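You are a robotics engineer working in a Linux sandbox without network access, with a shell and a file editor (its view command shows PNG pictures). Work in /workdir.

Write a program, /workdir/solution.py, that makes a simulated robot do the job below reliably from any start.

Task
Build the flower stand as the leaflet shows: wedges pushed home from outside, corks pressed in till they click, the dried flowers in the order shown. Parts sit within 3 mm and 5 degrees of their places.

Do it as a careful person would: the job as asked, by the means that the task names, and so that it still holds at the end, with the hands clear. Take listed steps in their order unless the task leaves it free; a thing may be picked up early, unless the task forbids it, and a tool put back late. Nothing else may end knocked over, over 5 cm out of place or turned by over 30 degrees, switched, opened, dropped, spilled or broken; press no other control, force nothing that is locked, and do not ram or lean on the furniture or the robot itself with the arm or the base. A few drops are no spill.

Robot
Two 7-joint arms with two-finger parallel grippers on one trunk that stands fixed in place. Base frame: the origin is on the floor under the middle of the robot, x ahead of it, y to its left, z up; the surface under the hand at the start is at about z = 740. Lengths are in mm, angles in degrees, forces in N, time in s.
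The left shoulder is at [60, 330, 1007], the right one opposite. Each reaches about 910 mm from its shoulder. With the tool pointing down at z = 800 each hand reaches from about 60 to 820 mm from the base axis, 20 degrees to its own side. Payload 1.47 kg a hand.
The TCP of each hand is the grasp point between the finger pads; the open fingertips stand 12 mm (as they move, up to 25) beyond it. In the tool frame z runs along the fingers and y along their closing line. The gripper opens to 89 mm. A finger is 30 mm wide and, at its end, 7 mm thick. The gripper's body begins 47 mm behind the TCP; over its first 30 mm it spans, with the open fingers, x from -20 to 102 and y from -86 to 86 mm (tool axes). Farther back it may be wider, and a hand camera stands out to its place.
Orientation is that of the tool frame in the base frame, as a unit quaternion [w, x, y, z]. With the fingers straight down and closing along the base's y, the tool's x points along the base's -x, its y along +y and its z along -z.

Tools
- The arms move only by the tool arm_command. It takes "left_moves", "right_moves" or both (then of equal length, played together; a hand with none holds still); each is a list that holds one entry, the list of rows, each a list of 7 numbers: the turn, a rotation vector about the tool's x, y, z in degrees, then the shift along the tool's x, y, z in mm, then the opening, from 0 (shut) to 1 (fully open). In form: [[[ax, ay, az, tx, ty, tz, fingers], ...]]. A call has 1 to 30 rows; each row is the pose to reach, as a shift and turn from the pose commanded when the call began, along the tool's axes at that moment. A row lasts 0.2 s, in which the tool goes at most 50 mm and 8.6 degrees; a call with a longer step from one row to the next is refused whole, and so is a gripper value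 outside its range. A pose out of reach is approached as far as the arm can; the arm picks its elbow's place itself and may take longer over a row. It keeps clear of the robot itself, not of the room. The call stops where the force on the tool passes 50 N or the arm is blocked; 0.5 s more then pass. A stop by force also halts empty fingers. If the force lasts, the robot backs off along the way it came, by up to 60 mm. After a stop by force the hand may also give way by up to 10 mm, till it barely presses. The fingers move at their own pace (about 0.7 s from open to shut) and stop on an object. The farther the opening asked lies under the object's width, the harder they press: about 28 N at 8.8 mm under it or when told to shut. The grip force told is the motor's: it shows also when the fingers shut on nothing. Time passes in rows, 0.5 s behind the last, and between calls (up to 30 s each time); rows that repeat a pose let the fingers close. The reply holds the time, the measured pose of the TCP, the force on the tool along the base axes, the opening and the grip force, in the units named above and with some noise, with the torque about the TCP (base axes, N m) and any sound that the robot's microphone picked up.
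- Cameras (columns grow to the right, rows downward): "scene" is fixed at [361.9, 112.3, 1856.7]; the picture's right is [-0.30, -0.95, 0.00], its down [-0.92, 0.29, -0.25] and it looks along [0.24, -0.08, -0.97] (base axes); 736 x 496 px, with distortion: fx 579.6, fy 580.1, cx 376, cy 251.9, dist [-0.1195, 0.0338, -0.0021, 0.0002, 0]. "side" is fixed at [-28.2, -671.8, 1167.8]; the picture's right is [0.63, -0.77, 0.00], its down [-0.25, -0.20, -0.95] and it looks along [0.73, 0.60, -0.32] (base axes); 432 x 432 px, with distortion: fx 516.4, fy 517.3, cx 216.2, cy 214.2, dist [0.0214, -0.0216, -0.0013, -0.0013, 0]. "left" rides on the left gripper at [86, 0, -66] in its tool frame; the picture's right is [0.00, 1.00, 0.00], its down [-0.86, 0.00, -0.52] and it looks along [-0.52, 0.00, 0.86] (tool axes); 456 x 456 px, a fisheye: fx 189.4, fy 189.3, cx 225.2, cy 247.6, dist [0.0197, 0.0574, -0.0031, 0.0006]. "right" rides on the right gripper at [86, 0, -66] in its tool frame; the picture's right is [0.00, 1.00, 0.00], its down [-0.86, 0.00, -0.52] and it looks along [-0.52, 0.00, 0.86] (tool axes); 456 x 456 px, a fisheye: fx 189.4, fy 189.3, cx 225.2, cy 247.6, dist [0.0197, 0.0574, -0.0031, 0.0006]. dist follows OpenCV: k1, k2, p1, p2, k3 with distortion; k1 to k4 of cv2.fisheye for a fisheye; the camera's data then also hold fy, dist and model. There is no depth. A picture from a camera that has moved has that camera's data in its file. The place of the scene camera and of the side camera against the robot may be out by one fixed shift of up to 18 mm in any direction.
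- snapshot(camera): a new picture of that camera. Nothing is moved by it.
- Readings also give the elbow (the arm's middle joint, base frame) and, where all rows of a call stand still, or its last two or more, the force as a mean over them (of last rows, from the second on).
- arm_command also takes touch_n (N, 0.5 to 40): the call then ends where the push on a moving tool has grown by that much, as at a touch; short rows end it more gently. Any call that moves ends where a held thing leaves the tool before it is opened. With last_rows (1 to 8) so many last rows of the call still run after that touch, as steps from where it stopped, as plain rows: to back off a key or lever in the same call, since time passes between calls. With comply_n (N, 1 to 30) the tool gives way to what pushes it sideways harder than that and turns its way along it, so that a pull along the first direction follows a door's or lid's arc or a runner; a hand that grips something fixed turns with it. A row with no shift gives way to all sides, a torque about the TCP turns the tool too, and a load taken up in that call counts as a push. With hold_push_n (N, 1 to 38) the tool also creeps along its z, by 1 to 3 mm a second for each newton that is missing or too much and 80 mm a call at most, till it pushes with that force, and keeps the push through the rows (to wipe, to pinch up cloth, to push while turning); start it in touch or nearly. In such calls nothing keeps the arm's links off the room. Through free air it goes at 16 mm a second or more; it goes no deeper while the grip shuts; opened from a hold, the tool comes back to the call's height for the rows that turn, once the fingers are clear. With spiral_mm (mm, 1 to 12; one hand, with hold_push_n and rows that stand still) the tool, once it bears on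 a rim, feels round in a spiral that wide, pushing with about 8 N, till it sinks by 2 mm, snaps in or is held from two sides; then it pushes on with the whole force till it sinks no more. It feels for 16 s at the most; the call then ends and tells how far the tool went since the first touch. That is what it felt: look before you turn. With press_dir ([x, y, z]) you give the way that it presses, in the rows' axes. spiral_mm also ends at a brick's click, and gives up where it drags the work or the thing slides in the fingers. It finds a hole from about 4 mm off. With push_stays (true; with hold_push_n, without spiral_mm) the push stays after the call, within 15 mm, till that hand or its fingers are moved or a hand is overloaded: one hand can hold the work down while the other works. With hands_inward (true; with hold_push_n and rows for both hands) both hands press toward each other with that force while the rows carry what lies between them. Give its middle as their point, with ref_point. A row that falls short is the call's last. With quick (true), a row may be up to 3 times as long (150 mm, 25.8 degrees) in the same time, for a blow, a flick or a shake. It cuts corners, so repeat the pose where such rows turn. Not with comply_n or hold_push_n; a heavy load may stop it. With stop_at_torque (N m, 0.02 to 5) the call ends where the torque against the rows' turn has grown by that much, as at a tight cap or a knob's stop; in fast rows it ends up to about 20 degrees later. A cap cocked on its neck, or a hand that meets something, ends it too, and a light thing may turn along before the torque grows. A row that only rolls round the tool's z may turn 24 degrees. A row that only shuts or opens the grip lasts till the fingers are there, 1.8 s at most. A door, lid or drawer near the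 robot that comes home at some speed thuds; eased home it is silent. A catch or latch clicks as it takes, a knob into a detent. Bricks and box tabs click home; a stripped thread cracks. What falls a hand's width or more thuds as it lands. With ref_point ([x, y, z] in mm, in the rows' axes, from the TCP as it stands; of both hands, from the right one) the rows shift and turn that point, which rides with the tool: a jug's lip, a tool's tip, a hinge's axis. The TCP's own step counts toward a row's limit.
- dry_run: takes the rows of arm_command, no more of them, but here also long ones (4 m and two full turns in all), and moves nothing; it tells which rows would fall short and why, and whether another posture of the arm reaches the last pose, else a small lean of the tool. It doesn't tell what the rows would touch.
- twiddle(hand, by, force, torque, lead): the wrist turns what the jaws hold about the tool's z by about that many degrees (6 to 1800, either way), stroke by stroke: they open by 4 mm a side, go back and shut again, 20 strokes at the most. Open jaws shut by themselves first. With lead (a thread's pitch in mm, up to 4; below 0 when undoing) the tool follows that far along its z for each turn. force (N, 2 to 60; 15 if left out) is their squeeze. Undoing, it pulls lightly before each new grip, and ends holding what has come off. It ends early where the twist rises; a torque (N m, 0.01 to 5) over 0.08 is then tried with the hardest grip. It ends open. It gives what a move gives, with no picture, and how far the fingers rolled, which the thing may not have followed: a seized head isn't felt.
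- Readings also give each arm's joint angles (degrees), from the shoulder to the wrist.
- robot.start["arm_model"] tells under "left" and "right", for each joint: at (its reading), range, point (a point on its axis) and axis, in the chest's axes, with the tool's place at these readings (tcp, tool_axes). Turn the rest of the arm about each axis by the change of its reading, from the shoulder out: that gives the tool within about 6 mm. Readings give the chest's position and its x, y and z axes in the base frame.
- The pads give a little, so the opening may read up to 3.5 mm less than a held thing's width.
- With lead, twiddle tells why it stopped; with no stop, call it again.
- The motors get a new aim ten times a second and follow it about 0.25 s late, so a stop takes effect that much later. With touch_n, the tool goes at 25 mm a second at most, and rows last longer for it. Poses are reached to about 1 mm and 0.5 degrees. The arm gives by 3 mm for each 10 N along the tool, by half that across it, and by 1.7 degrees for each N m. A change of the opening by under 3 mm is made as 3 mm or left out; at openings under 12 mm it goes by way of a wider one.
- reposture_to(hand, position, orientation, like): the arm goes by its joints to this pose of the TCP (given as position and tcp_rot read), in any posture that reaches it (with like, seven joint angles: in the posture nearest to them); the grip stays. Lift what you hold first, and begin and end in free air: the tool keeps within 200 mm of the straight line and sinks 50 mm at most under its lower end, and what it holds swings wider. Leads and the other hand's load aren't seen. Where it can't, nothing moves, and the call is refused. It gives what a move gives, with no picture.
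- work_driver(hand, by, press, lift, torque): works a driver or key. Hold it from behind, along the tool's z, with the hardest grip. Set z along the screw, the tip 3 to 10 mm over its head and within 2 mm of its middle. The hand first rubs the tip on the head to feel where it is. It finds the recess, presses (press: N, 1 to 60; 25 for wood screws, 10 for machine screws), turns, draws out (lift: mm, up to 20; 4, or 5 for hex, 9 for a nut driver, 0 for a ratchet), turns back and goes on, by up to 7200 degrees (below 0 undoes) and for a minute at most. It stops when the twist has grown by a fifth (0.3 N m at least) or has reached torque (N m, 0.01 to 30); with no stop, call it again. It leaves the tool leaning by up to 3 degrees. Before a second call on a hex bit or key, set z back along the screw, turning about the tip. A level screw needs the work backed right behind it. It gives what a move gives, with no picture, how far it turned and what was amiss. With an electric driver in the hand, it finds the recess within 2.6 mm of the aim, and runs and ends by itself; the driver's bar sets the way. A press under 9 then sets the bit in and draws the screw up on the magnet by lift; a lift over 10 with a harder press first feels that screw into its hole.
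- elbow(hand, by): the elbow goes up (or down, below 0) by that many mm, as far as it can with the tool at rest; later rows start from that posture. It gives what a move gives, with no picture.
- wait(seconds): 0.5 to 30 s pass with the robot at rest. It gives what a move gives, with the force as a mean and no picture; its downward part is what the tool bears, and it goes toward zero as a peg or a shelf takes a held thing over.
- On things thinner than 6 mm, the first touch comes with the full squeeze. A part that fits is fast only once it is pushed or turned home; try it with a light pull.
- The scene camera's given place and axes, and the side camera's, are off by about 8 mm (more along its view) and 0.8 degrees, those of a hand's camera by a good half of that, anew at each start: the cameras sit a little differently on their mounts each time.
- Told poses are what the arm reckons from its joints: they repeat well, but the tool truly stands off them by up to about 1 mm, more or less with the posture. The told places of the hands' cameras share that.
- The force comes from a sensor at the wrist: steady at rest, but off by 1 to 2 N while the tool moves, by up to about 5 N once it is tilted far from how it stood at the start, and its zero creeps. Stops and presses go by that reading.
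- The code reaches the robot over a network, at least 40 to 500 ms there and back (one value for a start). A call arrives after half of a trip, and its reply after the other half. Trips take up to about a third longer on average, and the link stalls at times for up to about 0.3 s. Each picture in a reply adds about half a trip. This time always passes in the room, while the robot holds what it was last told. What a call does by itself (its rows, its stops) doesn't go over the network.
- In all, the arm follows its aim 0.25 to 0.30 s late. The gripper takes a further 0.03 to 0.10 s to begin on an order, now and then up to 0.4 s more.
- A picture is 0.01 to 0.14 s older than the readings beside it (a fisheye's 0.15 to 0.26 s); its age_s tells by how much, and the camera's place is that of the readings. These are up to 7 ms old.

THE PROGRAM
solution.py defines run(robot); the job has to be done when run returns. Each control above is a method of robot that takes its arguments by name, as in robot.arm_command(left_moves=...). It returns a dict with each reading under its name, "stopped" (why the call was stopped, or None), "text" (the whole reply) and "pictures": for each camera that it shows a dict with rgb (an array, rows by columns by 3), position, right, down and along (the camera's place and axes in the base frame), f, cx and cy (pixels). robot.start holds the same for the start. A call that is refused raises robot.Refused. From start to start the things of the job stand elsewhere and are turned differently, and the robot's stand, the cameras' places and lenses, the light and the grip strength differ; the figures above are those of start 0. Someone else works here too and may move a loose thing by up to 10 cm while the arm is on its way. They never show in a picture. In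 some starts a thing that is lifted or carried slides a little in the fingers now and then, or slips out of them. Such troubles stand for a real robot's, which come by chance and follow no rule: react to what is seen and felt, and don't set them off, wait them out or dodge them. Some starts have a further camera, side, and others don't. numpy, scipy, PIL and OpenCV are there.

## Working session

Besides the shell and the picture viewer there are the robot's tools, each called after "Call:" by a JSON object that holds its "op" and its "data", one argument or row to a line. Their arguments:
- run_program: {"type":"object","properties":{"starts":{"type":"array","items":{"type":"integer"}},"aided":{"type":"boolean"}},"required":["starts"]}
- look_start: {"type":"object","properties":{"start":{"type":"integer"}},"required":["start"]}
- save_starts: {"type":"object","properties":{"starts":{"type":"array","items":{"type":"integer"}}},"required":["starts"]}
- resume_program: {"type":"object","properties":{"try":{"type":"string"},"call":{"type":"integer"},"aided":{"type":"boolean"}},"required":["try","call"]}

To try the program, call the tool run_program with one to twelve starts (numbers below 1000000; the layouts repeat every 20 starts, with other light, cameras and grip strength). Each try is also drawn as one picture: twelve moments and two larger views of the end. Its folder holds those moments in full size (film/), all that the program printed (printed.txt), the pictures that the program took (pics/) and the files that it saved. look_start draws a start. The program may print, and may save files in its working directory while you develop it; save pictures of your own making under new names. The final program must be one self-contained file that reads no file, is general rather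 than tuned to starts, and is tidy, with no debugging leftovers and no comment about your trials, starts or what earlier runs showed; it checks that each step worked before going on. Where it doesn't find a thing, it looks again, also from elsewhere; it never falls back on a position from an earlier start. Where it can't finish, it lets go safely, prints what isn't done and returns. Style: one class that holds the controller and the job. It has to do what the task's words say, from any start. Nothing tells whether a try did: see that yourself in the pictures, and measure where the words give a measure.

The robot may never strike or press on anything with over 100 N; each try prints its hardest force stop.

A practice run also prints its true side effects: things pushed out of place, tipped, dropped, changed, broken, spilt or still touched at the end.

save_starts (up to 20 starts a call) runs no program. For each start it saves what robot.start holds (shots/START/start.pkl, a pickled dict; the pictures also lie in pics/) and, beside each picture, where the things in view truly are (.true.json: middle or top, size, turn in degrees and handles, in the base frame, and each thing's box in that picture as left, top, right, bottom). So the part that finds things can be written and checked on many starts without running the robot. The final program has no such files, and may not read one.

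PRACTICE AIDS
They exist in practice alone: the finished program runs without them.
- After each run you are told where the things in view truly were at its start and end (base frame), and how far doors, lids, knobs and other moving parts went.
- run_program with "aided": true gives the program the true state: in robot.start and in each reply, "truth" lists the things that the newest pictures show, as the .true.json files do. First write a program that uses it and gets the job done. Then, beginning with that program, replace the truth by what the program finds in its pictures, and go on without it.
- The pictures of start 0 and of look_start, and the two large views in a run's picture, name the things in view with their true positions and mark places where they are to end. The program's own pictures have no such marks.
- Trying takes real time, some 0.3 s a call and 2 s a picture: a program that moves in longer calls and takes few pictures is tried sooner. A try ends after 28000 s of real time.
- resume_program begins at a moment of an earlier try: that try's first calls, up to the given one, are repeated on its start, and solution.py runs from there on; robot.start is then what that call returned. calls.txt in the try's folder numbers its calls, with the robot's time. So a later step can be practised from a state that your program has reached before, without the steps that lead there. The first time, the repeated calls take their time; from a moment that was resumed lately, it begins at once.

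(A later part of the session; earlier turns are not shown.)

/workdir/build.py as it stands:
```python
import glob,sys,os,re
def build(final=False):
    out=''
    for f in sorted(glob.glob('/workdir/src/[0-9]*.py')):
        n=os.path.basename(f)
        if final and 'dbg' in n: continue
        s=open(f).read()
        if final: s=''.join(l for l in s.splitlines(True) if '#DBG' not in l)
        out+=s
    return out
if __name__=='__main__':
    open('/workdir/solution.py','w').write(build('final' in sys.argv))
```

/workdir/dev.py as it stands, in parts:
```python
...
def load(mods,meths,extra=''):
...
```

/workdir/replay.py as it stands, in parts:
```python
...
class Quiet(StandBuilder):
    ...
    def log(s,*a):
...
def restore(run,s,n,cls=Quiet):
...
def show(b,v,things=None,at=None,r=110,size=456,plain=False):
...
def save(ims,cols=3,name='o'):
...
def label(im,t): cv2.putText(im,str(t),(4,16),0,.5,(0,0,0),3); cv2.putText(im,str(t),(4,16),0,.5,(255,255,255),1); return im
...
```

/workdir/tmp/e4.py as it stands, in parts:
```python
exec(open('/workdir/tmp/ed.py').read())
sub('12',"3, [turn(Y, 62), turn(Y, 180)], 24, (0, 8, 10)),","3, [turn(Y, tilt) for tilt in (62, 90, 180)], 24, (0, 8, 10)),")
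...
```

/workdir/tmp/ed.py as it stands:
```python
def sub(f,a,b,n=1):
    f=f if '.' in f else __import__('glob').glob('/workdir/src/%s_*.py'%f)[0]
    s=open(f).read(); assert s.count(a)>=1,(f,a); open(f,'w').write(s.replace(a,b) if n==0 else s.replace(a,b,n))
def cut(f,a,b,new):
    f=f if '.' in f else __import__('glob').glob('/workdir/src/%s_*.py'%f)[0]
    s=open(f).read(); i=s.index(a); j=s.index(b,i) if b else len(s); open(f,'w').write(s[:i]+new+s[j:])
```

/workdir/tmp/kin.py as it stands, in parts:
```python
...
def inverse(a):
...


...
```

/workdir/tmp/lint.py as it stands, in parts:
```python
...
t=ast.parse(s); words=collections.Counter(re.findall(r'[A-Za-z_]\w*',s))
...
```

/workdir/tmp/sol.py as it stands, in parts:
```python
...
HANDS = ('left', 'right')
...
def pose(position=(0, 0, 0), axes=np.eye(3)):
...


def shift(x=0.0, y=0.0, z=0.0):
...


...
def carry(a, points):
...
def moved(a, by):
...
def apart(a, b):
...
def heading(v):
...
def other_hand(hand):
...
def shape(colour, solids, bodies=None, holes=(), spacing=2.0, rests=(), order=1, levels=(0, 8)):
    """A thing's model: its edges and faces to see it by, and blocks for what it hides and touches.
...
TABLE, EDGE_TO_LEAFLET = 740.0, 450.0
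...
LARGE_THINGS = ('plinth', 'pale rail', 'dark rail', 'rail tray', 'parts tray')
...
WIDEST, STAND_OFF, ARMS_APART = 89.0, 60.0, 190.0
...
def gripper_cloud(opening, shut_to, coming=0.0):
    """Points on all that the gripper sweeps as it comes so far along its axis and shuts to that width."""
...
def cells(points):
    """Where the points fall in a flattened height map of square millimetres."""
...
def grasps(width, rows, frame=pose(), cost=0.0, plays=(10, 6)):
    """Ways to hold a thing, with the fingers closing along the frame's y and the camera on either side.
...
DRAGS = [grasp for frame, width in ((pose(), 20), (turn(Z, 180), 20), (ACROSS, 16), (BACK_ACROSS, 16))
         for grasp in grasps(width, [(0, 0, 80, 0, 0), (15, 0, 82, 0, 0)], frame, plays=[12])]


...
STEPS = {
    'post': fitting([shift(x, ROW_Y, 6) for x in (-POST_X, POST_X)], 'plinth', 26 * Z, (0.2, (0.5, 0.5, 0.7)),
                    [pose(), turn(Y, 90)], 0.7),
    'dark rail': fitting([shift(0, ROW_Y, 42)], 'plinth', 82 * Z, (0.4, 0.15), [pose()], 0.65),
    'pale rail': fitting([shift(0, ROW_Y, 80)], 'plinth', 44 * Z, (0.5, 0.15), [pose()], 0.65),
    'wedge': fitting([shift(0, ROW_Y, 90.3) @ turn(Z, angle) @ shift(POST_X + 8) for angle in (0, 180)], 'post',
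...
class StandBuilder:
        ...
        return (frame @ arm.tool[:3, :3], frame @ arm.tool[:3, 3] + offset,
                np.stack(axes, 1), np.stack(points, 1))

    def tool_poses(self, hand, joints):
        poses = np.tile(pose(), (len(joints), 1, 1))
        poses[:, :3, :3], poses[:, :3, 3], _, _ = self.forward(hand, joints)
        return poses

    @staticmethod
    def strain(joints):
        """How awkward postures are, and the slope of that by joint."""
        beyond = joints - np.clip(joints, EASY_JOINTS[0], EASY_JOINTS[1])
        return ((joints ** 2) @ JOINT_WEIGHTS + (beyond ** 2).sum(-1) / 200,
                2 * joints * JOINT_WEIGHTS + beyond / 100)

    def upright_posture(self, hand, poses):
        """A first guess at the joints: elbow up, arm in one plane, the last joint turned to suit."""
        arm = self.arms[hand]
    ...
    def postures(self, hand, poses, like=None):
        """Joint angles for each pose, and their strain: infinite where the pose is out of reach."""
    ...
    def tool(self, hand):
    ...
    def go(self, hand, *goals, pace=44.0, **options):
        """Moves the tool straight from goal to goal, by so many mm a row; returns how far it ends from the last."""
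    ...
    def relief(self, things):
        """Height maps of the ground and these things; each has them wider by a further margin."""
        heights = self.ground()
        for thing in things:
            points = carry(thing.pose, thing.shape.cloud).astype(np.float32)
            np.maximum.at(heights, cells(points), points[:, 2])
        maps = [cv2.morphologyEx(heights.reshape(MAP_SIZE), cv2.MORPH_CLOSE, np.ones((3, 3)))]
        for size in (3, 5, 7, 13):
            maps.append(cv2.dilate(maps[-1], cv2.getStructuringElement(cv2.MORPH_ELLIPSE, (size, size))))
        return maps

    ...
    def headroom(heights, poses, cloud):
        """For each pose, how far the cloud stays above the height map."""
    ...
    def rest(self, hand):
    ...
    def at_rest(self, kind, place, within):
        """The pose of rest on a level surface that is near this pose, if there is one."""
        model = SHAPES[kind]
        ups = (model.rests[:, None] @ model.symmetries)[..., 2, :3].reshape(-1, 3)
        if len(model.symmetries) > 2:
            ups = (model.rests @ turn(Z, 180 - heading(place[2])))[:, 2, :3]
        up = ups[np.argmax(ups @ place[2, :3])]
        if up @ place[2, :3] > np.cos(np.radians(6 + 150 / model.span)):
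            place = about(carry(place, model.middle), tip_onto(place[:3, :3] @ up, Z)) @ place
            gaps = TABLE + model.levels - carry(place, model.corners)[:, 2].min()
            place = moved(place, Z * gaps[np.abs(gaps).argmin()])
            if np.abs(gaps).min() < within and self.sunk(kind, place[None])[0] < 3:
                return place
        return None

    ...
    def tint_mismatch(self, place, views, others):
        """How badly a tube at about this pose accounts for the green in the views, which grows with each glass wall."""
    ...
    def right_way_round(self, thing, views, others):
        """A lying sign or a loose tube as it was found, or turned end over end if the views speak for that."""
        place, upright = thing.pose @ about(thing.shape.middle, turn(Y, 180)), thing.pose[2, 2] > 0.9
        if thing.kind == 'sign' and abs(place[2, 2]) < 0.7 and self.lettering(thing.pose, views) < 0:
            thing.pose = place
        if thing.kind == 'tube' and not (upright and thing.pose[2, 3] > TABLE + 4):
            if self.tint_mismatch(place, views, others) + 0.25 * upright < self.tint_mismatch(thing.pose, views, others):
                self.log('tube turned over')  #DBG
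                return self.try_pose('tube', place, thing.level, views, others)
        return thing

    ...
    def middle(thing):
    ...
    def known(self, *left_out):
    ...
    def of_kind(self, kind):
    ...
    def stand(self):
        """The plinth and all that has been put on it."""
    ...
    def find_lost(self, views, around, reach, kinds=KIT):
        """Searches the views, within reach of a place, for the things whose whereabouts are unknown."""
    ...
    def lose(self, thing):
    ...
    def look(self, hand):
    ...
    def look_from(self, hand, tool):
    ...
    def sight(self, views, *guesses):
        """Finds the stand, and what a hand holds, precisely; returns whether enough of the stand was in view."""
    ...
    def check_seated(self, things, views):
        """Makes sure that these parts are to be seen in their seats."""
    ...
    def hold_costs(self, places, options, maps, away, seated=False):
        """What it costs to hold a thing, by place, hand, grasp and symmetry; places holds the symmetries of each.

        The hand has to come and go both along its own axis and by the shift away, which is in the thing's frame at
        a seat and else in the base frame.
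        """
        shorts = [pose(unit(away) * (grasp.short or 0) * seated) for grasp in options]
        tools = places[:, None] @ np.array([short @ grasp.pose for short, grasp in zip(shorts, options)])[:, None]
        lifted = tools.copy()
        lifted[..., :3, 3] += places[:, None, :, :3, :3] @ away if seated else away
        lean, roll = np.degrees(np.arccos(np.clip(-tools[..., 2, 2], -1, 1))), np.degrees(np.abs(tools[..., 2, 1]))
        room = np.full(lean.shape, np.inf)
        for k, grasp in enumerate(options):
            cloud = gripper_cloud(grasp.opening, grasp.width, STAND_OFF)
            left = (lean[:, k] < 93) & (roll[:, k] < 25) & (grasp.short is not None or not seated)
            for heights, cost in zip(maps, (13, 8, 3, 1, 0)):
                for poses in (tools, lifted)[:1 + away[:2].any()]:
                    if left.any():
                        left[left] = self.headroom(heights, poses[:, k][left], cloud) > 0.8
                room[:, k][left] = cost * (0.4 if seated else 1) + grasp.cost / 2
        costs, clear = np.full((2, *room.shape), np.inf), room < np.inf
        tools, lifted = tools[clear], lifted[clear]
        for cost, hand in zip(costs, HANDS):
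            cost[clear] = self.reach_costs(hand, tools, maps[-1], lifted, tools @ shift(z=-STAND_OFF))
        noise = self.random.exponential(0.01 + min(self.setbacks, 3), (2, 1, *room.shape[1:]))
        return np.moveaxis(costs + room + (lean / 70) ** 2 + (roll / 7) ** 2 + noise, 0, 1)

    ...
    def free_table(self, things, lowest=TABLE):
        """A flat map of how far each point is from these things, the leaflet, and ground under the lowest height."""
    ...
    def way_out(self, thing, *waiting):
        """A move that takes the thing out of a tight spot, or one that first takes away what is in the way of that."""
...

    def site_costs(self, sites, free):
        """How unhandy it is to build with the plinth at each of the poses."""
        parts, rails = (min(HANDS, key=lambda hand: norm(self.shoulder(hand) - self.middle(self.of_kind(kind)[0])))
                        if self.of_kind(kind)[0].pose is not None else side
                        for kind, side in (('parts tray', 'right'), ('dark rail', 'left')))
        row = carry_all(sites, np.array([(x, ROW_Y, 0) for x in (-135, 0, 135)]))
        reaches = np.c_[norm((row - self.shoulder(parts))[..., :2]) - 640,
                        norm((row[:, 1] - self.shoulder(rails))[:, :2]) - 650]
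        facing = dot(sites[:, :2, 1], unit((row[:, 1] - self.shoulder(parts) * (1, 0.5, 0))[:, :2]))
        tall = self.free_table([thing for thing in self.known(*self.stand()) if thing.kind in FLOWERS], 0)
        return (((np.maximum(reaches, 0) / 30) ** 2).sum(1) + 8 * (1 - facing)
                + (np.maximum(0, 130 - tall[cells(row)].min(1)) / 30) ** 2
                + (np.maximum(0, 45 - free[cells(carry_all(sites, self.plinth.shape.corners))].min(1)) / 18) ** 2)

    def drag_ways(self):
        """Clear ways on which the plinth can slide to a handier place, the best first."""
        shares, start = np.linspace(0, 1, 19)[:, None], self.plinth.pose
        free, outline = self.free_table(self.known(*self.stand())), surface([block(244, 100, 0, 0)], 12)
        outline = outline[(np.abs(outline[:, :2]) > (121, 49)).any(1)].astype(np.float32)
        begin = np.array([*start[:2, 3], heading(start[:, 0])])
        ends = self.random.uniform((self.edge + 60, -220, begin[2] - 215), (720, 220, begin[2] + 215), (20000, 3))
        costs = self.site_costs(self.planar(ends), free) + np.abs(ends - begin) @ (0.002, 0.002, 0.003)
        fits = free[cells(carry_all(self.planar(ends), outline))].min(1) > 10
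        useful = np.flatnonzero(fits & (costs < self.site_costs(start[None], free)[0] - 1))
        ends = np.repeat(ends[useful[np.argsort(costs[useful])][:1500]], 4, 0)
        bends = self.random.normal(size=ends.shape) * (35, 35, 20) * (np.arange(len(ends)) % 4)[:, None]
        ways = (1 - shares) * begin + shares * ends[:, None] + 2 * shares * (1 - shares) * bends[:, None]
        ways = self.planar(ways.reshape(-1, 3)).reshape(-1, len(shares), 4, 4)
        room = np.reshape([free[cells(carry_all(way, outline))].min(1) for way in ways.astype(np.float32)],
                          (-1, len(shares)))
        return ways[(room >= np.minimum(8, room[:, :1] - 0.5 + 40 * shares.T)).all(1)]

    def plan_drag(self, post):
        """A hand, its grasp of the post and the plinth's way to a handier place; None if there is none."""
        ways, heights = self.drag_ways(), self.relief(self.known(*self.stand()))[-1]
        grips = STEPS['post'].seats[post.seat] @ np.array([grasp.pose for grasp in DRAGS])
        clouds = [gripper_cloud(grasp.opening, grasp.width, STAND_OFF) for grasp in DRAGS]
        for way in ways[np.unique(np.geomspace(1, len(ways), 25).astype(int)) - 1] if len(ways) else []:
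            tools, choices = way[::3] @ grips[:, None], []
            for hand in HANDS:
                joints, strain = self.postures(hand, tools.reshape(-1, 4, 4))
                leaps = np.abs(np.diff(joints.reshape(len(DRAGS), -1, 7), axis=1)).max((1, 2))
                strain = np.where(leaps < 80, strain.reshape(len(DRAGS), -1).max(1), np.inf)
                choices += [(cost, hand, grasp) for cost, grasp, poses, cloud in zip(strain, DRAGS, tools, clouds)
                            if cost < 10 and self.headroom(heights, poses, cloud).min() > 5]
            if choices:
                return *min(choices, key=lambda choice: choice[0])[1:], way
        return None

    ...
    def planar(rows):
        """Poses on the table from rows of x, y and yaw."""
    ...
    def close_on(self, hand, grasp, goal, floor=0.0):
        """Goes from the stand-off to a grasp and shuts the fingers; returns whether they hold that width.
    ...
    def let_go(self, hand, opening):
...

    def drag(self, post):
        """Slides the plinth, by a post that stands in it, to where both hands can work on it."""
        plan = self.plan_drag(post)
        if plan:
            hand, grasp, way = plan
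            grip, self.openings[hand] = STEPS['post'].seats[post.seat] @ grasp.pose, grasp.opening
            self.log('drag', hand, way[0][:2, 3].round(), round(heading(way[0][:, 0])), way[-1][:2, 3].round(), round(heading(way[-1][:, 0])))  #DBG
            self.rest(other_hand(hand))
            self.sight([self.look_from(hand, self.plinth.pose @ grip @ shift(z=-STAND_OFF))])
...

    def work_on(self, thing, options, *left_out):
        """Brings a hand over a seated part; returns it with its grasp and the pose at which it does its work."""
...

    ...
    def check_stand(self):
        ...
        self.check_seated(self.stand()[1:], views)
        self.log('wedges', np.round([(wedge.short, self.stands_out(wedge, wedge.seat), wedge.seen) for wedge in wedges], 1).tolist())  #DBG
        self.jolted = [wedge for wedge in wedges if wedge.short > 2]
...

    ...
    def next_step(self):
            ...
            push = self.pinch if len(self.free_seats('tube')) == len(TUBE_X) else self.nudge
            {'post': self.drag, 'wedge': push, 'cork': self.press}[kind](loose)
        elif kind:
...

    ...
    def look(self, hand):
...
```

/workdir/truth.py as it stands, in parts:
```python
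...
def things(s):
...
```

```bash
cd /workdir && (./py tmp/t15.py wedge "turn(X,180)@turn(Y,-28)" 2; ./py tmp/t15.py wedge "turn(Y,90)" 2;  ./py tmp/t15.py "pale rail" "turn(X,90)" 2) > tmp/g1.txt & (./py tmp/t15.py sign "turn(X,90)" 5; ./py tmp/t15.py post "turn(X,90)" 3) > tmp/g2.txt; wait; cat tmp/g1.txt tmp/g2.txt | tr -s ' ' | tr -d '\n' | sed 's/(/\n(/g' | sed 's/inf/-/g'
```

```text
(91, 29) [671. 123. 758.] source [- - - - - - - - - - - - - - - - - - - - - - - - - - - - - - - - - - - - - - - - - - - - - - - - - - - - - - - - - - - - - - - - - - - -] seat [ 2. 3. 1. 2. 2. 3. 2. 2. 2. 3. 2. 2. 3. 2. 3. 2. 3. 3. 3. 3. 3. 3. - - - - - - - - - - - - - - - - - - - - - - - - - - - - - - - - - - - - - - - - - - - - - -] plan - out 62.774575523225394
(86, 21) [712. 106. 758.] source [- - - - - - - - - - - - - - - - - - - - - - - - - - - - - - - - - - - - - - - - - - - - - - - - - - - - - - - - - - - - - - - - - - - -] seat [ 1. 2. 2. 3. 2. 2. 2. 3. 2. 2. 2. 3. 2. 3. 2. 3. 3. 3. 3. 3. 3. 3. - - - - - - - - - - - - - - - - - - - - - - - - - - - - - - - - - - - - - - - - - - - - - -] plan - out 61.76494846117249
(91, 29) [671. 123. 759.] source [- - - - - - - - - - - - - - - - - - - - - - - - - - - - - - - - - - - - - - - - - - - - - - - - - - - - - - - - - - - - - - - - - - - -] seat [ 2. 3. 1. 2. 2. 3. 2. 2. 2. 3. 2. 2. 3. 2. 3. 2. 3. 3. 3. 3. 3. 3. - - - - - - - - - - - - - - - - - - - - - - - - - - - - - - - - - - - - - - - - - - - - - -] plan - out 62.669083906708444
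(86, 21) [712. 106. 759.] source [- - - - - - - - - - - - - - - - - - - - - - - - - - - - - - - - - - - - - - - - - - - - - - - - - - - - - - - - - - - - - - - - - - - -] seat [ 1. 2. 2. 3. 2. 2. 2. 3. 2. 2. 2. 3. 2. 3. 2. 3. 3. 3. 3. 3. 3. 3. - - - - - - - - - - - - - - - - - - - - - - - - - - - - - - - - - - - - - - - - - - - - - -] plan - out 61.79924130653138
(91, 18) [736. 96. 764.] source [- - - - - - - - - - - - - - - - - - - - - - - - - - - -] seat [ 0. 1. 0. 1. 0. 1. 1. 1. 1. 2. - - 1. 2. 1. 2. 1. 2. 1. 2. 1. 2. 1. 2. 1. 2. 1. 2.] plan - out 63.443693847711785
(82, 20) [708. -16. 764.] source [- - - - - - - - - - - - - - - - - - - - - - - - - - - -] seat [ 0. 1. 0. 1. 0. 1. 1. 2. 1. 2. - - 1. 2. 1. 2. 1. 2. 1. 2. 1. 2. 1. 2. 1. 2. 1. 2.] plan - out 65.44222383277051
(82, 85) [697. 90. 742.] source [- - - - - - - - - - - - - - - - - - - 4. - - 5. 1.] seat [- - 1. 1. - - 2. 3. - - 3. 4. 5. 6. - - 10. 8. - - - - - -] plan 36.56508899181213 out 34.433362568574786
(99, 86) [671. 123. 742.] source [- - - - - - - - - - - - - - - - - 5. 6. 4. - - 1. 2.] seat [- - 1. 2. - - 1. 2. - - 2. 3. 5. 6. 3. 3. 10. 8. - - - - - -] plan 22.980845115899942 out 22.991642460918296
(86, 90) [712. 106. 742.] source [- - - - - - - - - - - - - - - - - - - 4. - - 2. 1.] seat [- - 0. 1. - - 1. 2. - - - - 4. 5. - - 9. - - - - - - -] plan 37.42399803411674 out 34.91998480036304
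(91, 85) [680. 78. 742.] source [- - - - - - - - - - - - - - - - - - - 4. - - - 1.] seat [- - 1. 1. - - 1. 2. - - - - 4. 5. - - 10. - - - - - - -] plan 37.89036299232197 out 35.54368178403183
(140, 86) [729. 98. 742.] source [- - - - - - - - - - - - - - - - - - 6. 5. - - 1. 2.] seat [- - 0. 1. - - 1. 2. 9. 9. - - 4. 5. - - 10. - - - - - - -] plan 37.01552214342757 out 35.518205784849776
(99, 3) [474. 108. 761.] source [- - - - - - - - - - - - - - - - - - - - - - - - - - - - - - - - - - - - - - - - - - - - - - - - - - - - - 2. 2. 1.] seat [ 0. 1. 0. 1. 3. 3. 0. 1. 5. 6. 1. 1. 1. 1. 1. 1. 3. 4. 1. 2. 6. 6. 2. 3. 6. 7. 2. 3. 9. 9. 3. 4. 11. 11. 3. 4. 13. 14. - - - - - - - - - - - - - - 9. 2. - -] plan 4.448430911687873 out 4.437960489311996
(99, 9) [670. 129. 761.] source [- - - - - - - - - - - - - - - - - - - - - - - - - - - - - - - - - - - - - - - - - - - - - - - - - - - - - 4. 2. 2.] seat [ 0. 1. 0. 1. 3. 4. 0. 1. 6. 7. 1. 1. 1. 2. 1. 2. 3. 4. 1. 2. 6. 7. 1. 2. 6. 7. 1. 2. 9. 9. 2. 2. 11. 11. 2. 3. 13. 14. - - - - - - - - - - - - - - 10. 2. - -] plan 6.22832316267066 out 6.242297692448799
(86, 3) [494. 14. 761.] source [- - - - - - - - - - 3. 3. - - - - - - - - - - - - - - - - - - - - - - - - - - - - - - - - - - - - - - - - - 3. 1. 2.] seat [ 1. 1. 1. 1. 3. 4. 1. 2. 6. 6. 1. 2. 1. 1. 0. 1. 3. 4. 1. 1. 5. 6. 1. 2. 6. 6. 1. 2. 8. 9. 2. 2. 10. 11. 2. 3. 12. 13. - - - - - - - - - - - - - - 9. 3. - -] plan 3.777818453204183 out 3.7756006104897755
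```

```bash
cd /workdir && cat > tmp/e5.py <<'EOF'
exec(open('/workdir/tmp/ed.py').read())
sub('17','''         for grasp in grasps(width, [(0, 0, 80, 0, 0), (15, 0, 82, 0, 0)], frame, plays=[12])]''',
'''         for grasp in grasps(width, [(0, 0, 80, 0, 0), (15, 0, 82, 0, 0)], frame, plays=[12])
         + grasps(width, [(0, 0, 86, 0, 0), (15, 0, 90, 0, 0), (30, 0, 94, 0, 0)], frame, cost=3, plays=[12])]''')
cut('55','    def site_costs(self, sites, free):','        parts, rails = ','''    def site_costs(self, sites, free, shunned):
        """How unhandy it is to build with the plinth at each of the poses; it should keep off the shunned things."""
''')
sub('55','''        return (((np.maximum(reaches, 0) / 30) ** 2).sum(1) + 8 * (1 - facing)
''','''        return (((np.maximum(reaches, 0) / 30) ** 2).sum(1) + 8 * (1 - facing)
                + (np.maximum(0, 170 - self.free_table(shunned, 0)[cells(row)].min(1)) / 20) ** 2 * bool(shunned)
''')
sub('55','def drag_ways(self):','def drag_ways(self, shunned):')
sub('55','self.site_costs(self.planar(ends), free)','self.site_costs(self.planar(ends), free, shunned)')
sub('55','self.site_costs(start[None], free)','self.site_costs(start[None], free, shunned)')
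cut('55','    def plan_drag(self, post):','    @staticmethod\n    def planar','''    def plan_drag(self, posts, shunned):
        """A hand, one of the posts, a grasp of it and the plinth's way to a handier place; None if there is none."""
        ways, heights, holds = self.drag_ways(shunned), self.relief(self.known(*self.stand()))[-1], []
        for post in posts:
            around = self.relief([thing for thing in self.stand() if thing is not post])[1]
            for grasp in DRAGS:
                grip = STEPS['post'].seats[post.seat] @ grasp.pose
                cloud = gripper_cloud(grasp.opening, grasp.width, STAND_OFF)
                if self.headroom(around, [self.plinth.pose @ grip], cloud)[0] > 0.8:
                    holds.append(Record(post=post, grasp=grasp, grip=grip, cloud=cloud))
        for way in ways[np.unique(np.geomspace(1, len(ways), 25).astype(int)) - 1] if len(ways) and holds else []:
            tools, choices = np.array([way[::3] @ hold.grip for hold in holds]), []
            for hand in HANDS:
                joints, strain = self.postures(hand, tools.reshape(-1, 4, 4))
                leaps = np.abs(np.diff(joints.reshape(len(holds), -1, 7), axis=1)).max((1, 2))
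                strain = np.where(leaps < 80, strain.reshape(len(holds), -1).max(1), np.inf)
                choices += [Record(cost=cost + hold.grasp.cost, hand=hand, way=way, **vars(hold))
                            for cost, hold, poses in zip(strain, holds, tools)
                            if cost < 10 and self.headroom(heights, poses, hold.cloud).min() > 5]
            if choices:
                return min(choices, key=lambda choice: choice.cost)
        return None

''')
cut('60','    def drag(self, post):','    def work_on(','''    def drag(self, posts, *shunned):
        """Slides the plinth, by one of the posts in it, to where both hands can work on it, if there is a way."""
        plan = self.plan_drag(posts, shunned)
        if not plan:
            return
        hand, post, grasp, grip, way = plan.hand, plan.post, plan.grasp, plan.grip, plan.way
        self.log('drag', hand, way[0][:2, 3].round(), round(heading(way[0][:, 0])), way[-1][:2, 3].round(), round(heading(way[-1][:, 0])), 'cost %.1f %.1f' % (plan.cost, grasp.cost))  #DBG
        self.openings[hand] = grasp.opening
        self.rest(other_hand(hand))
        self.sight([self.look_from(hand, self.plinth.pose @ grip @ shift(z=-STAND_OFF))])
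        if apart(self.plinth.pose, way[0]) > 5:
            raise RuntimeError('the stand has moved')
        if not self.close_on(hand, grasp, self.plinth.pose @ grip):
            self.lose(post)
            raise RuntimeError('the fingers missed the post')
        start = self.tool(hand)
        self.go(hand, *[moved(place @ grip, (start - place @ grip)[2, 3] * Z) for place in way[1:]], pace=25)
        for thing in self.stand():
            thing.pose = self.tool(hand) @ inverse(start) @ thing.pose
        self.let_go(hand, grasp.opening)
        self.check_seated([post], [self.look(hand)])

    def choose_site(self, post):
        self.drag([post])
        post.home = True

''')
sub('60',"{'post': self.drag,","{'post': self.choose_site,")
sub('60','''            for thing in things:
                thing.clear = False
            raise''','''            for thing in things:
                thing.clear = False
            if not self.load:
                self.drag([post for post in self.of_kind('post') if post.seat is not None], move.thing)
            raise''')
EOF
python3 tmp/e5.py; cat > tmp/t16.py <<'EOF'
from replay import *
import time
for f in ('flower','wedge','tube','cork'):
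  for s,n,kind,P,c1,c2 in pickle.load(open('tmp/stuck_%s.pkl'%f,'rb')):
    if not c1==c2==np.inf: continue
    b,views,k=restore(12,s,n); t=b.load.thing; b.load=None; t.pose,t.level,t.clear=P,True,True; t0=time.time()
    p=b.plan_drag([p for p in b.of_kind('post') if p.seat is not None],(t,))
    if not p: print(s,n,kind,'no drag',len(b.drag_ways((t,)))); continue
    w=p.way; M=w[-1]@inverse(b.plinth.pose)
    for o in b.stand(): o.pose=M@o.pose
    print(s,n,kind,p.hand,p.cost.round(1),w[0][:2,3].round(),round(heading(w[0][:,0])),w[-1][:2,3].round(),round(heading(w[-1][:,0])),'then',min(b.plan(t,250).cost,b.way_out(t).cost),'%.0fs'%(time.time()-t0),flush=True)
EOF
./py tmp/t16.py & W=200 ./lg.py 12 86 0 1800 q | grep -n "lavender" | grep -v "sight\|laid out\|check" | cut -c1-260 | head -20; wait
```

```text
116: way out wedge 2487 [inf inf 15.2 15.2 15.2 15.3 15.2 15.2 15.2 15.2 15.2 15.2 15.2] ['lavender', 'globe amaranth']
124: way out wedge 2439 [inf 10.4 10.4 10.4 10.4 10.4 10.4 10.4 10.4 10.4 10.4 10.4] ['lavender']
125: way out lavender 10 [3.4] []
126: PLAN lavender right seat None cost 26.3 grasp 0 [702. -296. 890.] park [439. 125. 741.]
127:348 k29 confirm lavender edges 0.58 fill 0.80 moved 0.9
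128: confirm lavender (700.2 -297.3 829.1) y-105 t1 ERR[-1.8 -1.3 -0.9 y0 t0]
129:387 k30 search lavender 74 72 [450.1 264.8 755.2] fill 0.92 edges 0.55 True
130: inspect lavender (444.3 204.9 752.8) y-102 t88L ERR[0.3 -2.1 7.8 y0 t-0]
270: PLAN lavender left seat 0 cost 3.9 grasp 3 [450. 265. 755.]
271:796 k71 confirm lavender edges 0.63 fill 0.78 moved 3.1
272: confirm lavender (442.9 202.1 752.8) y-95 t88L ERR[-1.1 -4.9 7.8 y0 t-0]
273:803 SETBACK the fingers missed the lavender
274:815 k72 search lavender 71 68 [454.3 266.4 747.2] fill 0.94 edges 0.58 True
275: inspect lavender (447.2 206.7 744.8) y68 t88L ERR[-0.8 -0.3 -0.2 y0 t-0]
276: PLAN lavender left seat 0 cost 8.5 grasp 4 [454. 266. 747.]
277:818 k73 confirm lavender edges 0.67 fill 0.84 moved 1.4
278: confirm lavender (448.2 207.3 744.8) y-96 t88L ERR[0.2 0.3 -0.2 y0 t-0]
287:846 lowered lavender left 0.8 [0. 0. 0.]
91 79 globe amaranth left 3.0 [533.  53.] -51 [532.  70.] -1 then 15.308739067539214 6s
91 78 globe amaranth left 3.0 [534.  56.] -51 [567.  75.] -48 then 8.227150502784431 5s
84 78 billy button left 3.0 [534.  80.] -60 [468.  90.] -91 then 3.842611665885862 7s
89 95 globe amaranth left 3.0 [558.  28.] -50 [596.  39.] -60 then 7.477086304185626 5s
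86 22 wedge left 3.0 [564.  26.] -53 [560. -49.] -13 then 2.550817267620938 10s
90 23 wedge right 3.0 [572.  52.] -61 [520.  36.] -94 then 38.42097616790047 7s
91 29 wedge left 3.0 [533.  53.] -51 [546.  35.] -17 then 2.5734850586090934 8s
91 40 tube no drag 0
87 48 tube left 3.0 [550. 111.] -51 [527. 147.] -62 then 33.08156028314594 9s
```

```bash
cd /workdir && cat > tmp/e6.py <<'EOF'
exec(open('/workdir/tmp/ed.py').read())
sub('45','''            gaps = TABLE + model.levels - carry(place, model.corners)[:, 2].min()
            place = moved(place, Z * gaps[np.abs(gaps).argmin()])
            if np.abs(gaps).min() < within and''','''            corners = carry(place, model.corners)
            gaps = TABLE + model.levels - corners[:, 2].min()
            if kind not in LARGE_THINGS and not any(
                    (np.abs(carry(inverse(thing.pose), corners)) < thing.shape.corners.max(0))[:, :2].all(1).any()
                    for thing in self.known() if thing.kind in LARGE_THINGS):
                gaps, within = gaps[:1], 2 * within
            place = moved(place, Z * gaps[np.abs(gaps).argmin()])
            if np.abs(gaps).min() < within and''')
EOF
python3 tmp/e6.py; W=210 ./lg.py 12 89 850 1000 q | grep -v "^ sight\|laid out" | cut -c1-210; grep -n "no clear way" runs/012_*/log.txt runs/011_*/log.txt| cut -c1-100
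```

```text
850 k57 confirm tube edges 0.36 fill 0.68 moved 1.6
 confirm tube (698.7 -102.8 752.5) y74 t90L ERR[-0.3 1.2 -0.5 y0 t0]
884 k58 search tube 128 124 [469.9 -89. 752.5] fill 0.96 edges 0.80 True
 inspect tube (469.9 -89.0 752.5) y-103 t90L ERR[-1.1 -0.0 -0.5 y0 t0]
 PLAN tube right seat 0 cost 5.7 grasp 12 [470. -89. 753.]
892 k59 confirm tube edges 0.19 fill -0.14 moved 0.2
 confirm tube (469.9 -89.4 752.5) y163 t90L ERR[-1.1 -0.4 -0.5 y0 t0]
 SETBACK the tube is not where it was
908 k60 search tube 114 114 [470.2 -89.1 752.5] fill 0.95 edges 0.70 True
 inspect tube (470.2 -89.1 752.5) y-103 t90L ERR[-0.8 -0.1 -0.5 y0 t-0]
 PLAN tube right seat 0 cost 6.1 grasp 12 [470. -89. 752.]
916 k61 confirm tube edges 0.12 fill -0.48 moved 0.1
 confirm tube (470.2 -88.6 752.4) y-14 t90L ERR[19.2 -22.6 -0.6 y0 t-0]
 SETBACK the tube is not where it was
936 k62 search tube 116 116 [450. -66.1 752.5] fill 0.93 edges 0.72 True
 inspect tube (450.0 -66.1 752.5) y75 t90L ERR[-1.0 -0.1 -0.5 y0 t-0]
 PLAN tube right seat 0 cost 7.1 grasp 12 [450. -66. 752.]
944 k63 confirm tube edges 0.16 fill -0.23 moved 0.2
 confirm tube (450.1 -66.3 752.5) y-15 t90L ERR[-0.9 -0.3 -0.5 y0 t-0]
 SETBACK the tube is not where it was
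971 k64 search tube 118 118 [450. -66.4 752.5] fill 0.86 edges 0.70 True
 inspect tube (450.0 -66.4 752.5) y75 t90L ERR[-1.0 -0.4 -0.5 y0 t-0]
 PLAN tube right seat 0 cost 9.7 grasp 14 [450. -66. 753.]
986 k65 confirm tube edges 0.44 fill -0.04 moved 0.9
 confirm tube (449.9 -65.7 752.5) y-12 t90L ERR[-1.1 0.3 -0.5 y0 t-0]
runs/012_start89/log.txt:1024:1337.3 SETBACK there is no clear way
runs/012_start89/log.txt:1128:1468.8 SETBACK there is no clear way
runs/011_start72/log.txt:480: 674.6 SETBACK there is no clear way
```

```bash
cd /workdir && cat > tmp/t17.py <<'EOF'
from replay import *
ims=[]
for n in (59,61,63,65):
    b,views,k=restore(12,89,n); t=[t for t in b.of_kind('tube') if t.seat is None][0]; v=views[0]
    ims.append(label(show(b,v,plain=True,size=380),'k%d'%n)); ims.append(label(show(b,v,[t],at=b.middle(t),r=80,size=380),'k%d'%n))
save(ims,4)
EOF
./py tmp/t17.py; W=210 ./lg.py 12 89 1300 1480 | grep -v "^ sight\|laid out" | cut -c1-170 | grep -v "^[0-9 ]*#[0-9]* [lr] r[0-9e]" 
```

```text
 lowered billy button left 0.5 [0. 0. 0.]
#549Lr  k92 sight 0.51 0.49 moved 0.5 plin 0.72/28 pale 0.49/61 dark 0.37/19 post 0.39/21 lave 0.41/47 bill 0.48/42 tube 0.11/11 tube 0.20/13 tube 0.11/6 cork 0.36/33 cor
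 check bill 0.48/0.69
 PLAN globe amaranth left seat 0 cost 13.9 grasp 4 [601. 146. 750.]
#554Ll  k93 confirm globe amaranth edges 0.58 fill 0.74 moved 1.0
 confirm globe amaranth (651.9 116.2 746.3) y-31 t86L ERR[-0.1 0.2 0.3 y0 t0]
 SETBACK there is no clear way
 PLAN globe amaranth left seat 0 cost 14.5 grasp 10 [286. 478. 1062.]
#562Ll  k94 sight skipped 11
 beside [inf 24.3 36.2 36.2 14.4 14.6] [0, 35, 0, 0, 204, 377]
#564Ll  k95 sight 0.54 0.52 moved 1.3 pale 0.51/23 post 0.60/39 lave 0.22/19 tube 0.25/9 cork 0.66/41 cork 0.66/12 wedg 0.38/38 wedg 0.53/20 glob 0.24/38
 lowered globe amaranth left 0.8 [0. 0. 0.]
#569Ll  k96 sight 0.56 0.54 moved 0.5 plin 0.01/1 pale 0.60/124 dark 0.53/65 post 0.49/58 post 0.57/54 lave 0.42/48 bill 0.43/47 glob 0.38/48 tube 0.37/6 tube 0.34/24 tub
 check glob 0.38/0.74
 PLAN bunny tail left seat 0 cost 11.3 grasp 4 [733. 163. 750.]
#574Ll  k97 confirm bunny tail edges 0.56 fill 0.66 moved 0.6
 confirm bunny tail (754.5 219.6 746.1) y69 t87L ERR[0.5 2.6 0.1 y0 t-0]
#583Ll  k98 sight skipped 0
 beside [inf 27. 35.9 35.8 14.4 14.2] [0, 17, 0, 0, 129, 411]
#585Ll  k99 sight 0.57 0.55 moved 0.9 pale 0.68/46 post 0.45/31 lave 0.51/47 bill 0.51/44 glob 0.58/44 tube 0.41/12 tube 0.35/14 tube 0.33/13 cork 0.61/41 cork 0.66/14 co
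#588Ll  k100 sight skipped 0
 beside [inf 26.4 35.9 35.8 14.2 14.2] [0, 21, 0, 0, 154, 415]
#590Ll  k101 sight 0.57 0.55 moved 0.9 pale 0.68/45 post 0.49/33 lave 0.45/47 bill 0.58/44 glob 0.57/44 tube 0.37/13 tube 0.38/16 tube 0.31/12 cork 0.60/41 cork 0.70/15 c
 lowered bunny tail left 1.2 [0. 0. 0.]
#595Ll  k102 sight 0.55 0.53 moved 0.4 pale 0.60/120 dark 0.45/30 post 0.58/42 post 0.53/23 lave 0.43/48 bill 0.37/47 glob 0.30/48 bunn 0.20/43 tube 0.32/15 tube 0.35/23 
 check bunn 0.20/0.34
 PLAN sign right seat 0 cost 9.3 grasp 3 [500. -270. 763.]
#603Lr  k103 confirm sign edges 0.65 fill 0.68 moved 1.8
 confirm sign (501.3 -269.4 762.8) y-90 t0L ERR[1.3 0.6 -0.2 y0 t0]
#611Lr  k104 slid 0.58 0.61 [0.4 0.4 -0.3] [-0.2 0.1 -0.1]
 lowered sign left 2.3 [0. 0. 0.]
#615Lr  k105 sight 0.58 0.57 moved 0.2 plin 0.69/178 pale 0.65/99 dark 0.49/164 post 0.33/45 post 0.59/45 bill 0.00/2 glob 0.01/2 tube 0.46/45 tube 0.32/12 tube 0.30/45 t
 check sign 0.62/0.17
 SETBACK there is no clear way
#621Lr  k106 sight 0.58 0.56 moved 1.3 plin 0.64/135 pale 0.77/147 dark 0.50/48 post 0.48/59 bunn 0.44/21 tube 0.08/3 tube 0.09/8 tube 0.48/22 cork 0.38/44 cork 0.04/9 co
 check wedg 0.40/0.05
 nudge out 0.1
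```

View /workdir/tmp/o.png

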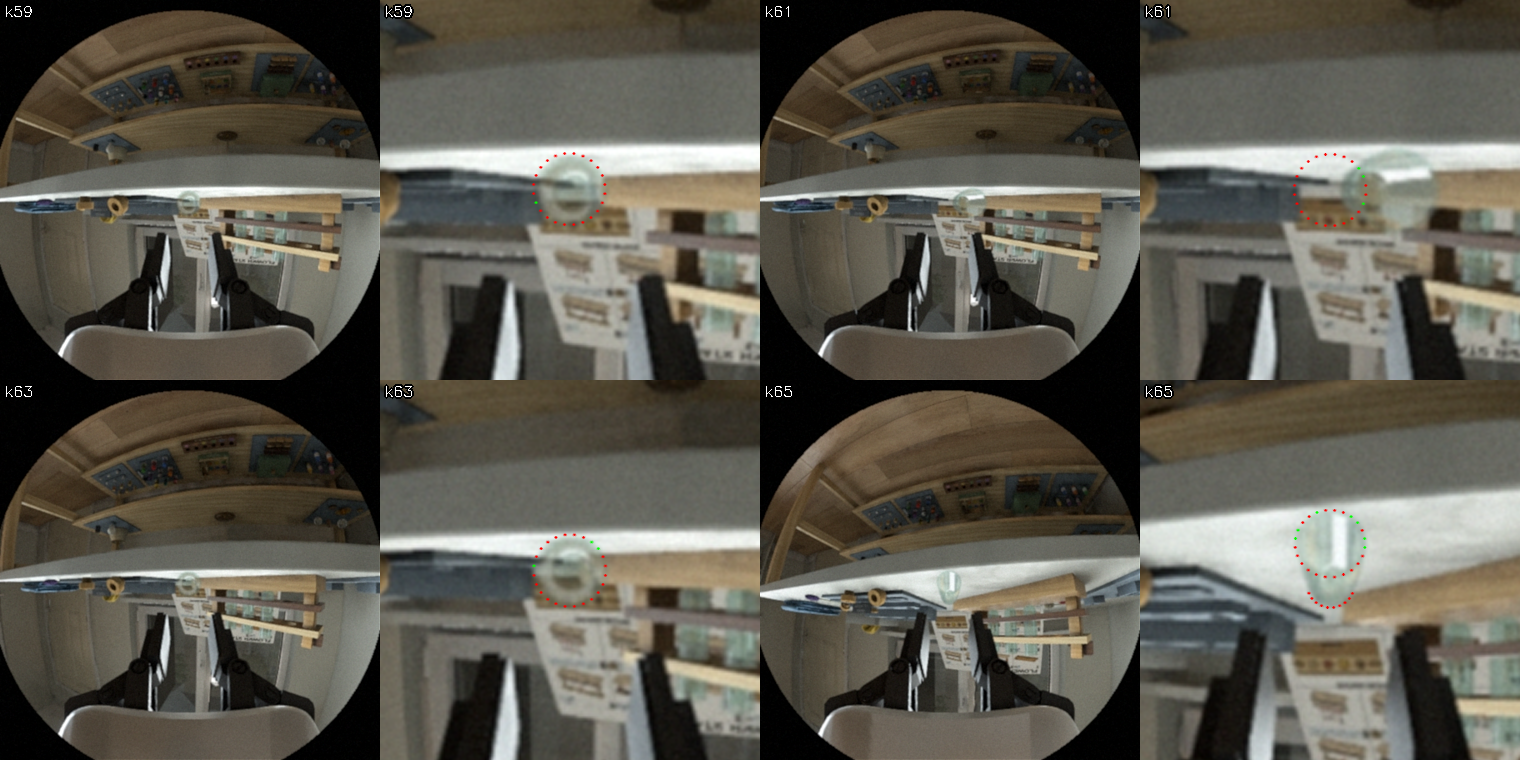

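```bash
cd /workdir && cat > tmp/e7.py <<'EOF'
exec(open('/workdir/tmp/ed.py').read())
sub('55','''        room = np.full(lean.shape, np.inf)
''','''        room, camera_low = np.full(lean.shape, np.inf), tools[..., 2, :] @ (86, 0, -66 - STAND_OFF, 1) < TABLE + 35
''')
sub('55','(roll / 7) ** 2 + noise, 0, 1)','(roll / 7) ** 2 + 7 * camera_low + noise, 0, 1)')
EOF
python3 tmp/e7.py; python3 build.py; python3 tmp/lint.py; cat m2.sh src/91_dbgrun.py; time ./m2.sh fast 1 3 8 13 14 15 17 18 5 7
```

```text
long 1230 121             if self.tint_mismatch(place, views, others) + 0.25 * upright < self.tint_mismatch(thing.pose, views, others):
once: ['run', '__init__']
2242 lines
#!/bin/bash
# m2.sh "options" starts...
o=$1; shift; a=(); b=(); i=0; for x in "$@"; do if ((i%2)); then b+=($x); else a+=($x); fi; ((i++)); done
python3 mock.py $o "${a[@]}" > tmp/o1.txt 2>&1 &
sleep 1; python3 mock.py $o "${b[@]}" > tmp/o2.txt 2>&1; wait; cat tmp/o1.txt tmp/o2.txt


LIMIT = 1750


def run(robot):
    import traceback, time
    builder = StandBuilder(robot)
    step = builder.next_step
    def limited():
        if builder.state['time'] > LIMIT or builder.setbacks > 10:
            builder.setbacks = np.inf
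            raise RuntimeError('debug time limit')
        return step()
    builder.next_step = limited
    try:
        builder.build()
    except Exception:
        builder.log(traceback.format_exc())
        print('CRASH', traceback.format_exc()[-300:])
    builder.log('END cpu %.0f' % time.process_time())
    print('t', builder.state['time'], 'setbacks', open('log.txt').read().count('SETBACK'))
Not done: the last check (mock limit).
== 1: sim 1065s cpu 45 real 59 calls 461 missing [] out [-0.0, -0.2] parks 2
    
    998.9 'types.SimpleNamespace' object has no attribute 'seen' CRASH Traceback (most recent call last): | 1020.2 'types.SimpleNamespace' object has no attribute 'seen' CRASH Traceback (most recent call last): | 1028.9 'types.SimpleNamespace' object has no attribute 'seen' CRASH Traceback (most recent call last): | 1038.0 'types.SimpleNamespace' object has no attribute 'seen' CRASH Traceback (most recent call last): | 1047.0 'types.SimpleNamespace' object has no attribute 'seen' CRASH Traceback (most recent call last): | 1055.5 'types.SimpleNamespace' object has no attribute 'seen' CRASH Tracebac
Not done: the last check (mock limit).
== 8: sim 1003s cpu 46 real 58 calls 437 missing [] out [-0.3, -0.3] parks 2
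    
    931.3 'types.SimpleNamespace' object has no attribute 'seen' CRASH Traceback (most recent call last): | 955.6 'types.SimpleNamespace' object has no attribute 'seen' CRASH Traceback (most recent call last): | 963.1 'types.SimpleNamespace' object has no attribute 'seen' CRASH Traceback (most recent call last): | 975.6 'types.SimpleNamespace' object has no attribute 'seen' CRASH Traceback (most recent call last): | 984.1 'types.SimpleNamespace' object has no attribute 'seen' CRASH Traceback (most recent call last): | 993.3 'types.SimpleNamespace' object has no attribute 'seen' CRASH Traceback (mo
Not done: the last check (mock limit).
== 14: sim 925s cpu 34 real 45 calls 413 missing [] out [0.1, 0.0] parks 0
    
    857.0 'types.SimpleNamespace' object has no attribute 'seen' CRASH Traceback (most recent call last): | 867.8 'types.SimpleNamespace' object has no attribute 'seen' CRASH Traceback (most recent call last): | 889.9 'types.SimpleNamespace' object has no attribute 'seen' CRASH Traceback (most recent call last): | 898.5 'types.SimpleNamespace' object has no attribute 'seen' CRASH Traceback (most recent call last): | 908.7 'types.SimpleNamespace' object has no attribute 'seen' CRASH Traceback (most recent call last): | 918.4 'types.SimpleNamespace' object has no attribute 'seen' CRASH Traceback (mo
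Not done: the last check (mock limit).
== 17: sim 1016s cpu 43 real 56 calls 451 missing [] out [0.0, -0.2] parks 1
    
    952.4 'types.SimpleNamespace' object has no attribute 'seen' CRASH Traceback (most recent call last): | 963.2 'types.SimpleNamespace' object has no attribute 'seen' CRASH Traceback (most recent call last): | 974.1 'types.SimpleNamespace' object has no attribute 'seen' CRASH Traceback (most recent call last): | 984.9 'types.SimpleNamespace' object has no attribute 'seen' CRASH Traceback (most recent call last): | 995.7 'types.SimpleNamespace' object has no attribute 'seen' CRASH Traceback (most recent call last): | 1009.5 'types.SimpleNamespace' object has no attribute 'seen' CRASH Traceback (m
Not done: the last check (mock limit).
== 5: sim 1355s cpu 105 real 126 calls 555 missing [] out [0.0, 0.0] parks 6
    330 OPEN HIT gripper/table | 330 HIT gripper/table [480. -13. 767.]
    1291.9 'types.SimpleNamespace' object has no attribute 'seen' CRASH Traceback (most recent call last): | 1303.2 'types.SimpleNamespace' object has no attribute 'seen' CRASH Traceback (most recent call last): | 1314.6 'types.SimpleNamespace' object has no attribute 'seen' CRASH Traceback (most recent call last): | 1325.9 'types.SimpleNamespace' object has no attribute 'seen' CRASH Traceback (most recent call last): | 1337.2 'types.SimpleNamespace' object has no attribute 'seen' CRASH Traceback (most recent call last): | 1348.5 'types.SimpleNamespace' object has no attribute 'seen' CRASH Traceba
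Not done: the last check (mock limit).
== 3: sim 1080s cpu 47 real 60 calls 451 missing [] out [0.1, -0.1] parks 2
    
    1006.2 'types.SimpleNamespace' object has no attribute 'seen' CRASH Traceback (most recent call last): | 1020.3 'types.SimpleNamespace' object has no attribute 'seen' CRASH Traceback (most recent call last): | 1034.3 'types.SimpleNamespace' object has no attribute 'seen' CRASH Traceback (most recent call last): | 1048.3 'types.SimpleNamespace' object has no attribute 'seen' CRASH Traceback (most recent call last): | 1062.4 'types.SimpleNamespace' object has no attribute 'seen' CRASH Traceback (most recent call last): | 1073.4 'types.SimpleNamespace' object has no attribute 'seen' CRASH Traceba
Not done: the last check (mock limit).
== 13: sim 1174s cpu 76 real 91 calls 491 missing [] out [-0.2, 0.1] parks 4
    
    1116.2 'types.SimpleNamespace' object has no attribute 'seen' CRASH Traceback (most recent call last): | 1125.6 'types.SimpleNamespace' object has no attribute 'seen' CRASH Traceback (most recent call last): | 1136.2 'types.SimpleNamespace' object has no attribute 'seen' CRASH Traceback (most recent call last): | 1146.7 'types.SimpleNamespace' object has no attribute 'seen' CRASH Traceback (most recent call last): | 1156.1 'types.SimpleNamespace' object has no attribute 'seen' CRASH Traceback (most recent call last): | 1165.5 'types.SimpleNamespace' object has no attribute 'seen' CRASH Traceba
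Not done: the last check (mock limit).
== 15: sim 1170s cpu 71 real 85 calls 507 missing [] out [0.1, 0.1] parks 5
    414 HIT gripper/table [ 450. -387.  764.]
    1094.5 'types.SimpleNamespace' object has no attribute 'seen' CRASH Traceback (most recent call last): | 1101.2 'types.SimpleNamespace' object has no attribute 'seen' CRASH Traceback (most recent call last): | 1109.7 'types.SimpleNamespace' object has no attribute 'seen' CRASH Traceback (most recent call last): | 1117.8 'types.SimpleNamespace' object has no attribute 'seen' CRASH Traceback (most recent call last): | 1146.2 'types.SimpleNamespace' object has no attribute 'seen' CRASH Traceback (most recent call last): | 1161.6 'types.SimpleNamespace' object has no attribute 'seen' CRASH Traceba
Not done: the last check (mock limit).
== 18: sim 1008s cpu 44 real 57 calls 434 missing [] out [-0.3, -0.1] parks 1
    
    935.6 'types.SimpleNamespace' object has no attribute 'seen' CRASH Traceback (most recent call last): | 946.6 'types.SimpleNamespace' object has no attribute 'seen' CRASH Traceback (most recent call last): | 961.4 'types.SimpleNamespace' object has no attribute 'seen' CRASH Traceback (most recent call last): | 976.3 'types.SimpleNamespace' object has no attribute 'seen' CRASH Traceback (most recent call last): | 987.4 'types.SimpleNamespace' object has no attribute 'seen' CRASH Traceback (most recent call last): | 998.6 'types.SimpleNamespace' object has no attribute 'seen' CRASH Traceback (mo
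Not done: the last check (mock limit).
== 7: sim 1221s cpu 79 real 97 calls 502 missing [] out [0.2, -0.1] parks 3
    
    1133.5 'types.SimpleNamespace' object has no attribute 'seen' CRASH Traceback (most recent call last): | 1148.2 'types.SimpleNamespace' object has no attribute 'seen' CRASH Traceback (most recent call last): | 1164.5 'types.SimpleNamespace' object has no attribute 'seen' CRASH Traceback (most recent call last): | 1190.5 'types.SimpleNamespace' object has no attribute 'seen' CRASH Traceback (most recent call last): | 1199.6 'types.SimpleNamespace' object has no attribute 'seen' CRASH Traceback (most recent call last): | 1215.1 'types.SimpleNamespace' object has no attribute 'seen' CRASH Traceba
real	6m31.999s
user	11m57.652s
sys	0m11.631s
```

```bash
cd /workdir && cat > tmp/e8.py <<'EOF'
exec(open('/workdir/tmp/ed.py').read())
sub('60','wedge.seen) for wedge in wedges]',"getattr(wedge, 'seen', 0)) for wedge in wedges]")
sub('45','''            if self.tint_mismatch(place, views, others) + 0.25 * upright < self.tint_mismatch(thing.pose, views, others):
''','''            as_found, turned_over = (self.tint_mismatch(way, views, others) for way in (thing.pose, place))
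            self.log('tube ends %.2f' % (turned_over - as_found))  #DBG
            if turned_over + 0.25 * upright < as_found:
''')
sub('45',"                self.log('tube turned over')  #DBG\n","")
sub('91','LIMIT = 1750','LIMIT = 1900')
EOF
python3 tmp/e8.py; python3 build.py; python3 tmp/lint.py; cat > tmp/t18.py <<'EOF'
from replay import *
for run,s,n in ((10,47,57),(12,87,43),(12,87,54),(10,55,22),(12,92,72),(12,92,79),(12,92,94),(12,86,30)):
    b,views,k=restore(run,s,n); b.verbose=False
    kinds=[t.kind for t in b.things if t.pose is None]; lost=[t for t in b.things if t.pose is None]
    b.find_lost(views,k['place'],140,kinds)
    print(run,s,n,[l for l in b.lines if 'ends' in l or 'search' in l][:3],[(t.kind,b.middle(t).round(),t.pose[:3,2].round(2),t.level) for t in lost if t.pose is not None])
EOF
./py tmp/t18.py; time ./m2.sh "" 2 9 | cut -c1-400
```

```text
once: ['run', '__init__']
2243 lines
The flower stand is built.
== 2: sim 955s cpu 96 real 125 calls 418 missing [] out [0.2, -0.1] parks 0
    263 HIT pushes stand [ 646. -163.  864.] | 273 HIT pushes stand [ 640. -147.  864.]
    835.1 the sign is not where it was
The flower stand is built.
== 9: sim 1539s cpu 176 real 219 calls 604 missing [] out [-0.1, 0.0] parks 6
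    532 OPEN HIT gripper/table
    1414.2 the sign is not where it wasTraceback (most recent call last):
  File "/workdir/tmp/t18.py", line 5, in <module>
    b.find_lost(views,k['place'],140,kinds)
                      ~^^^^^^^^^
KeyError: 'place'

real	3m40.788s
user	5m40.280s
sys	0m2.711s
```

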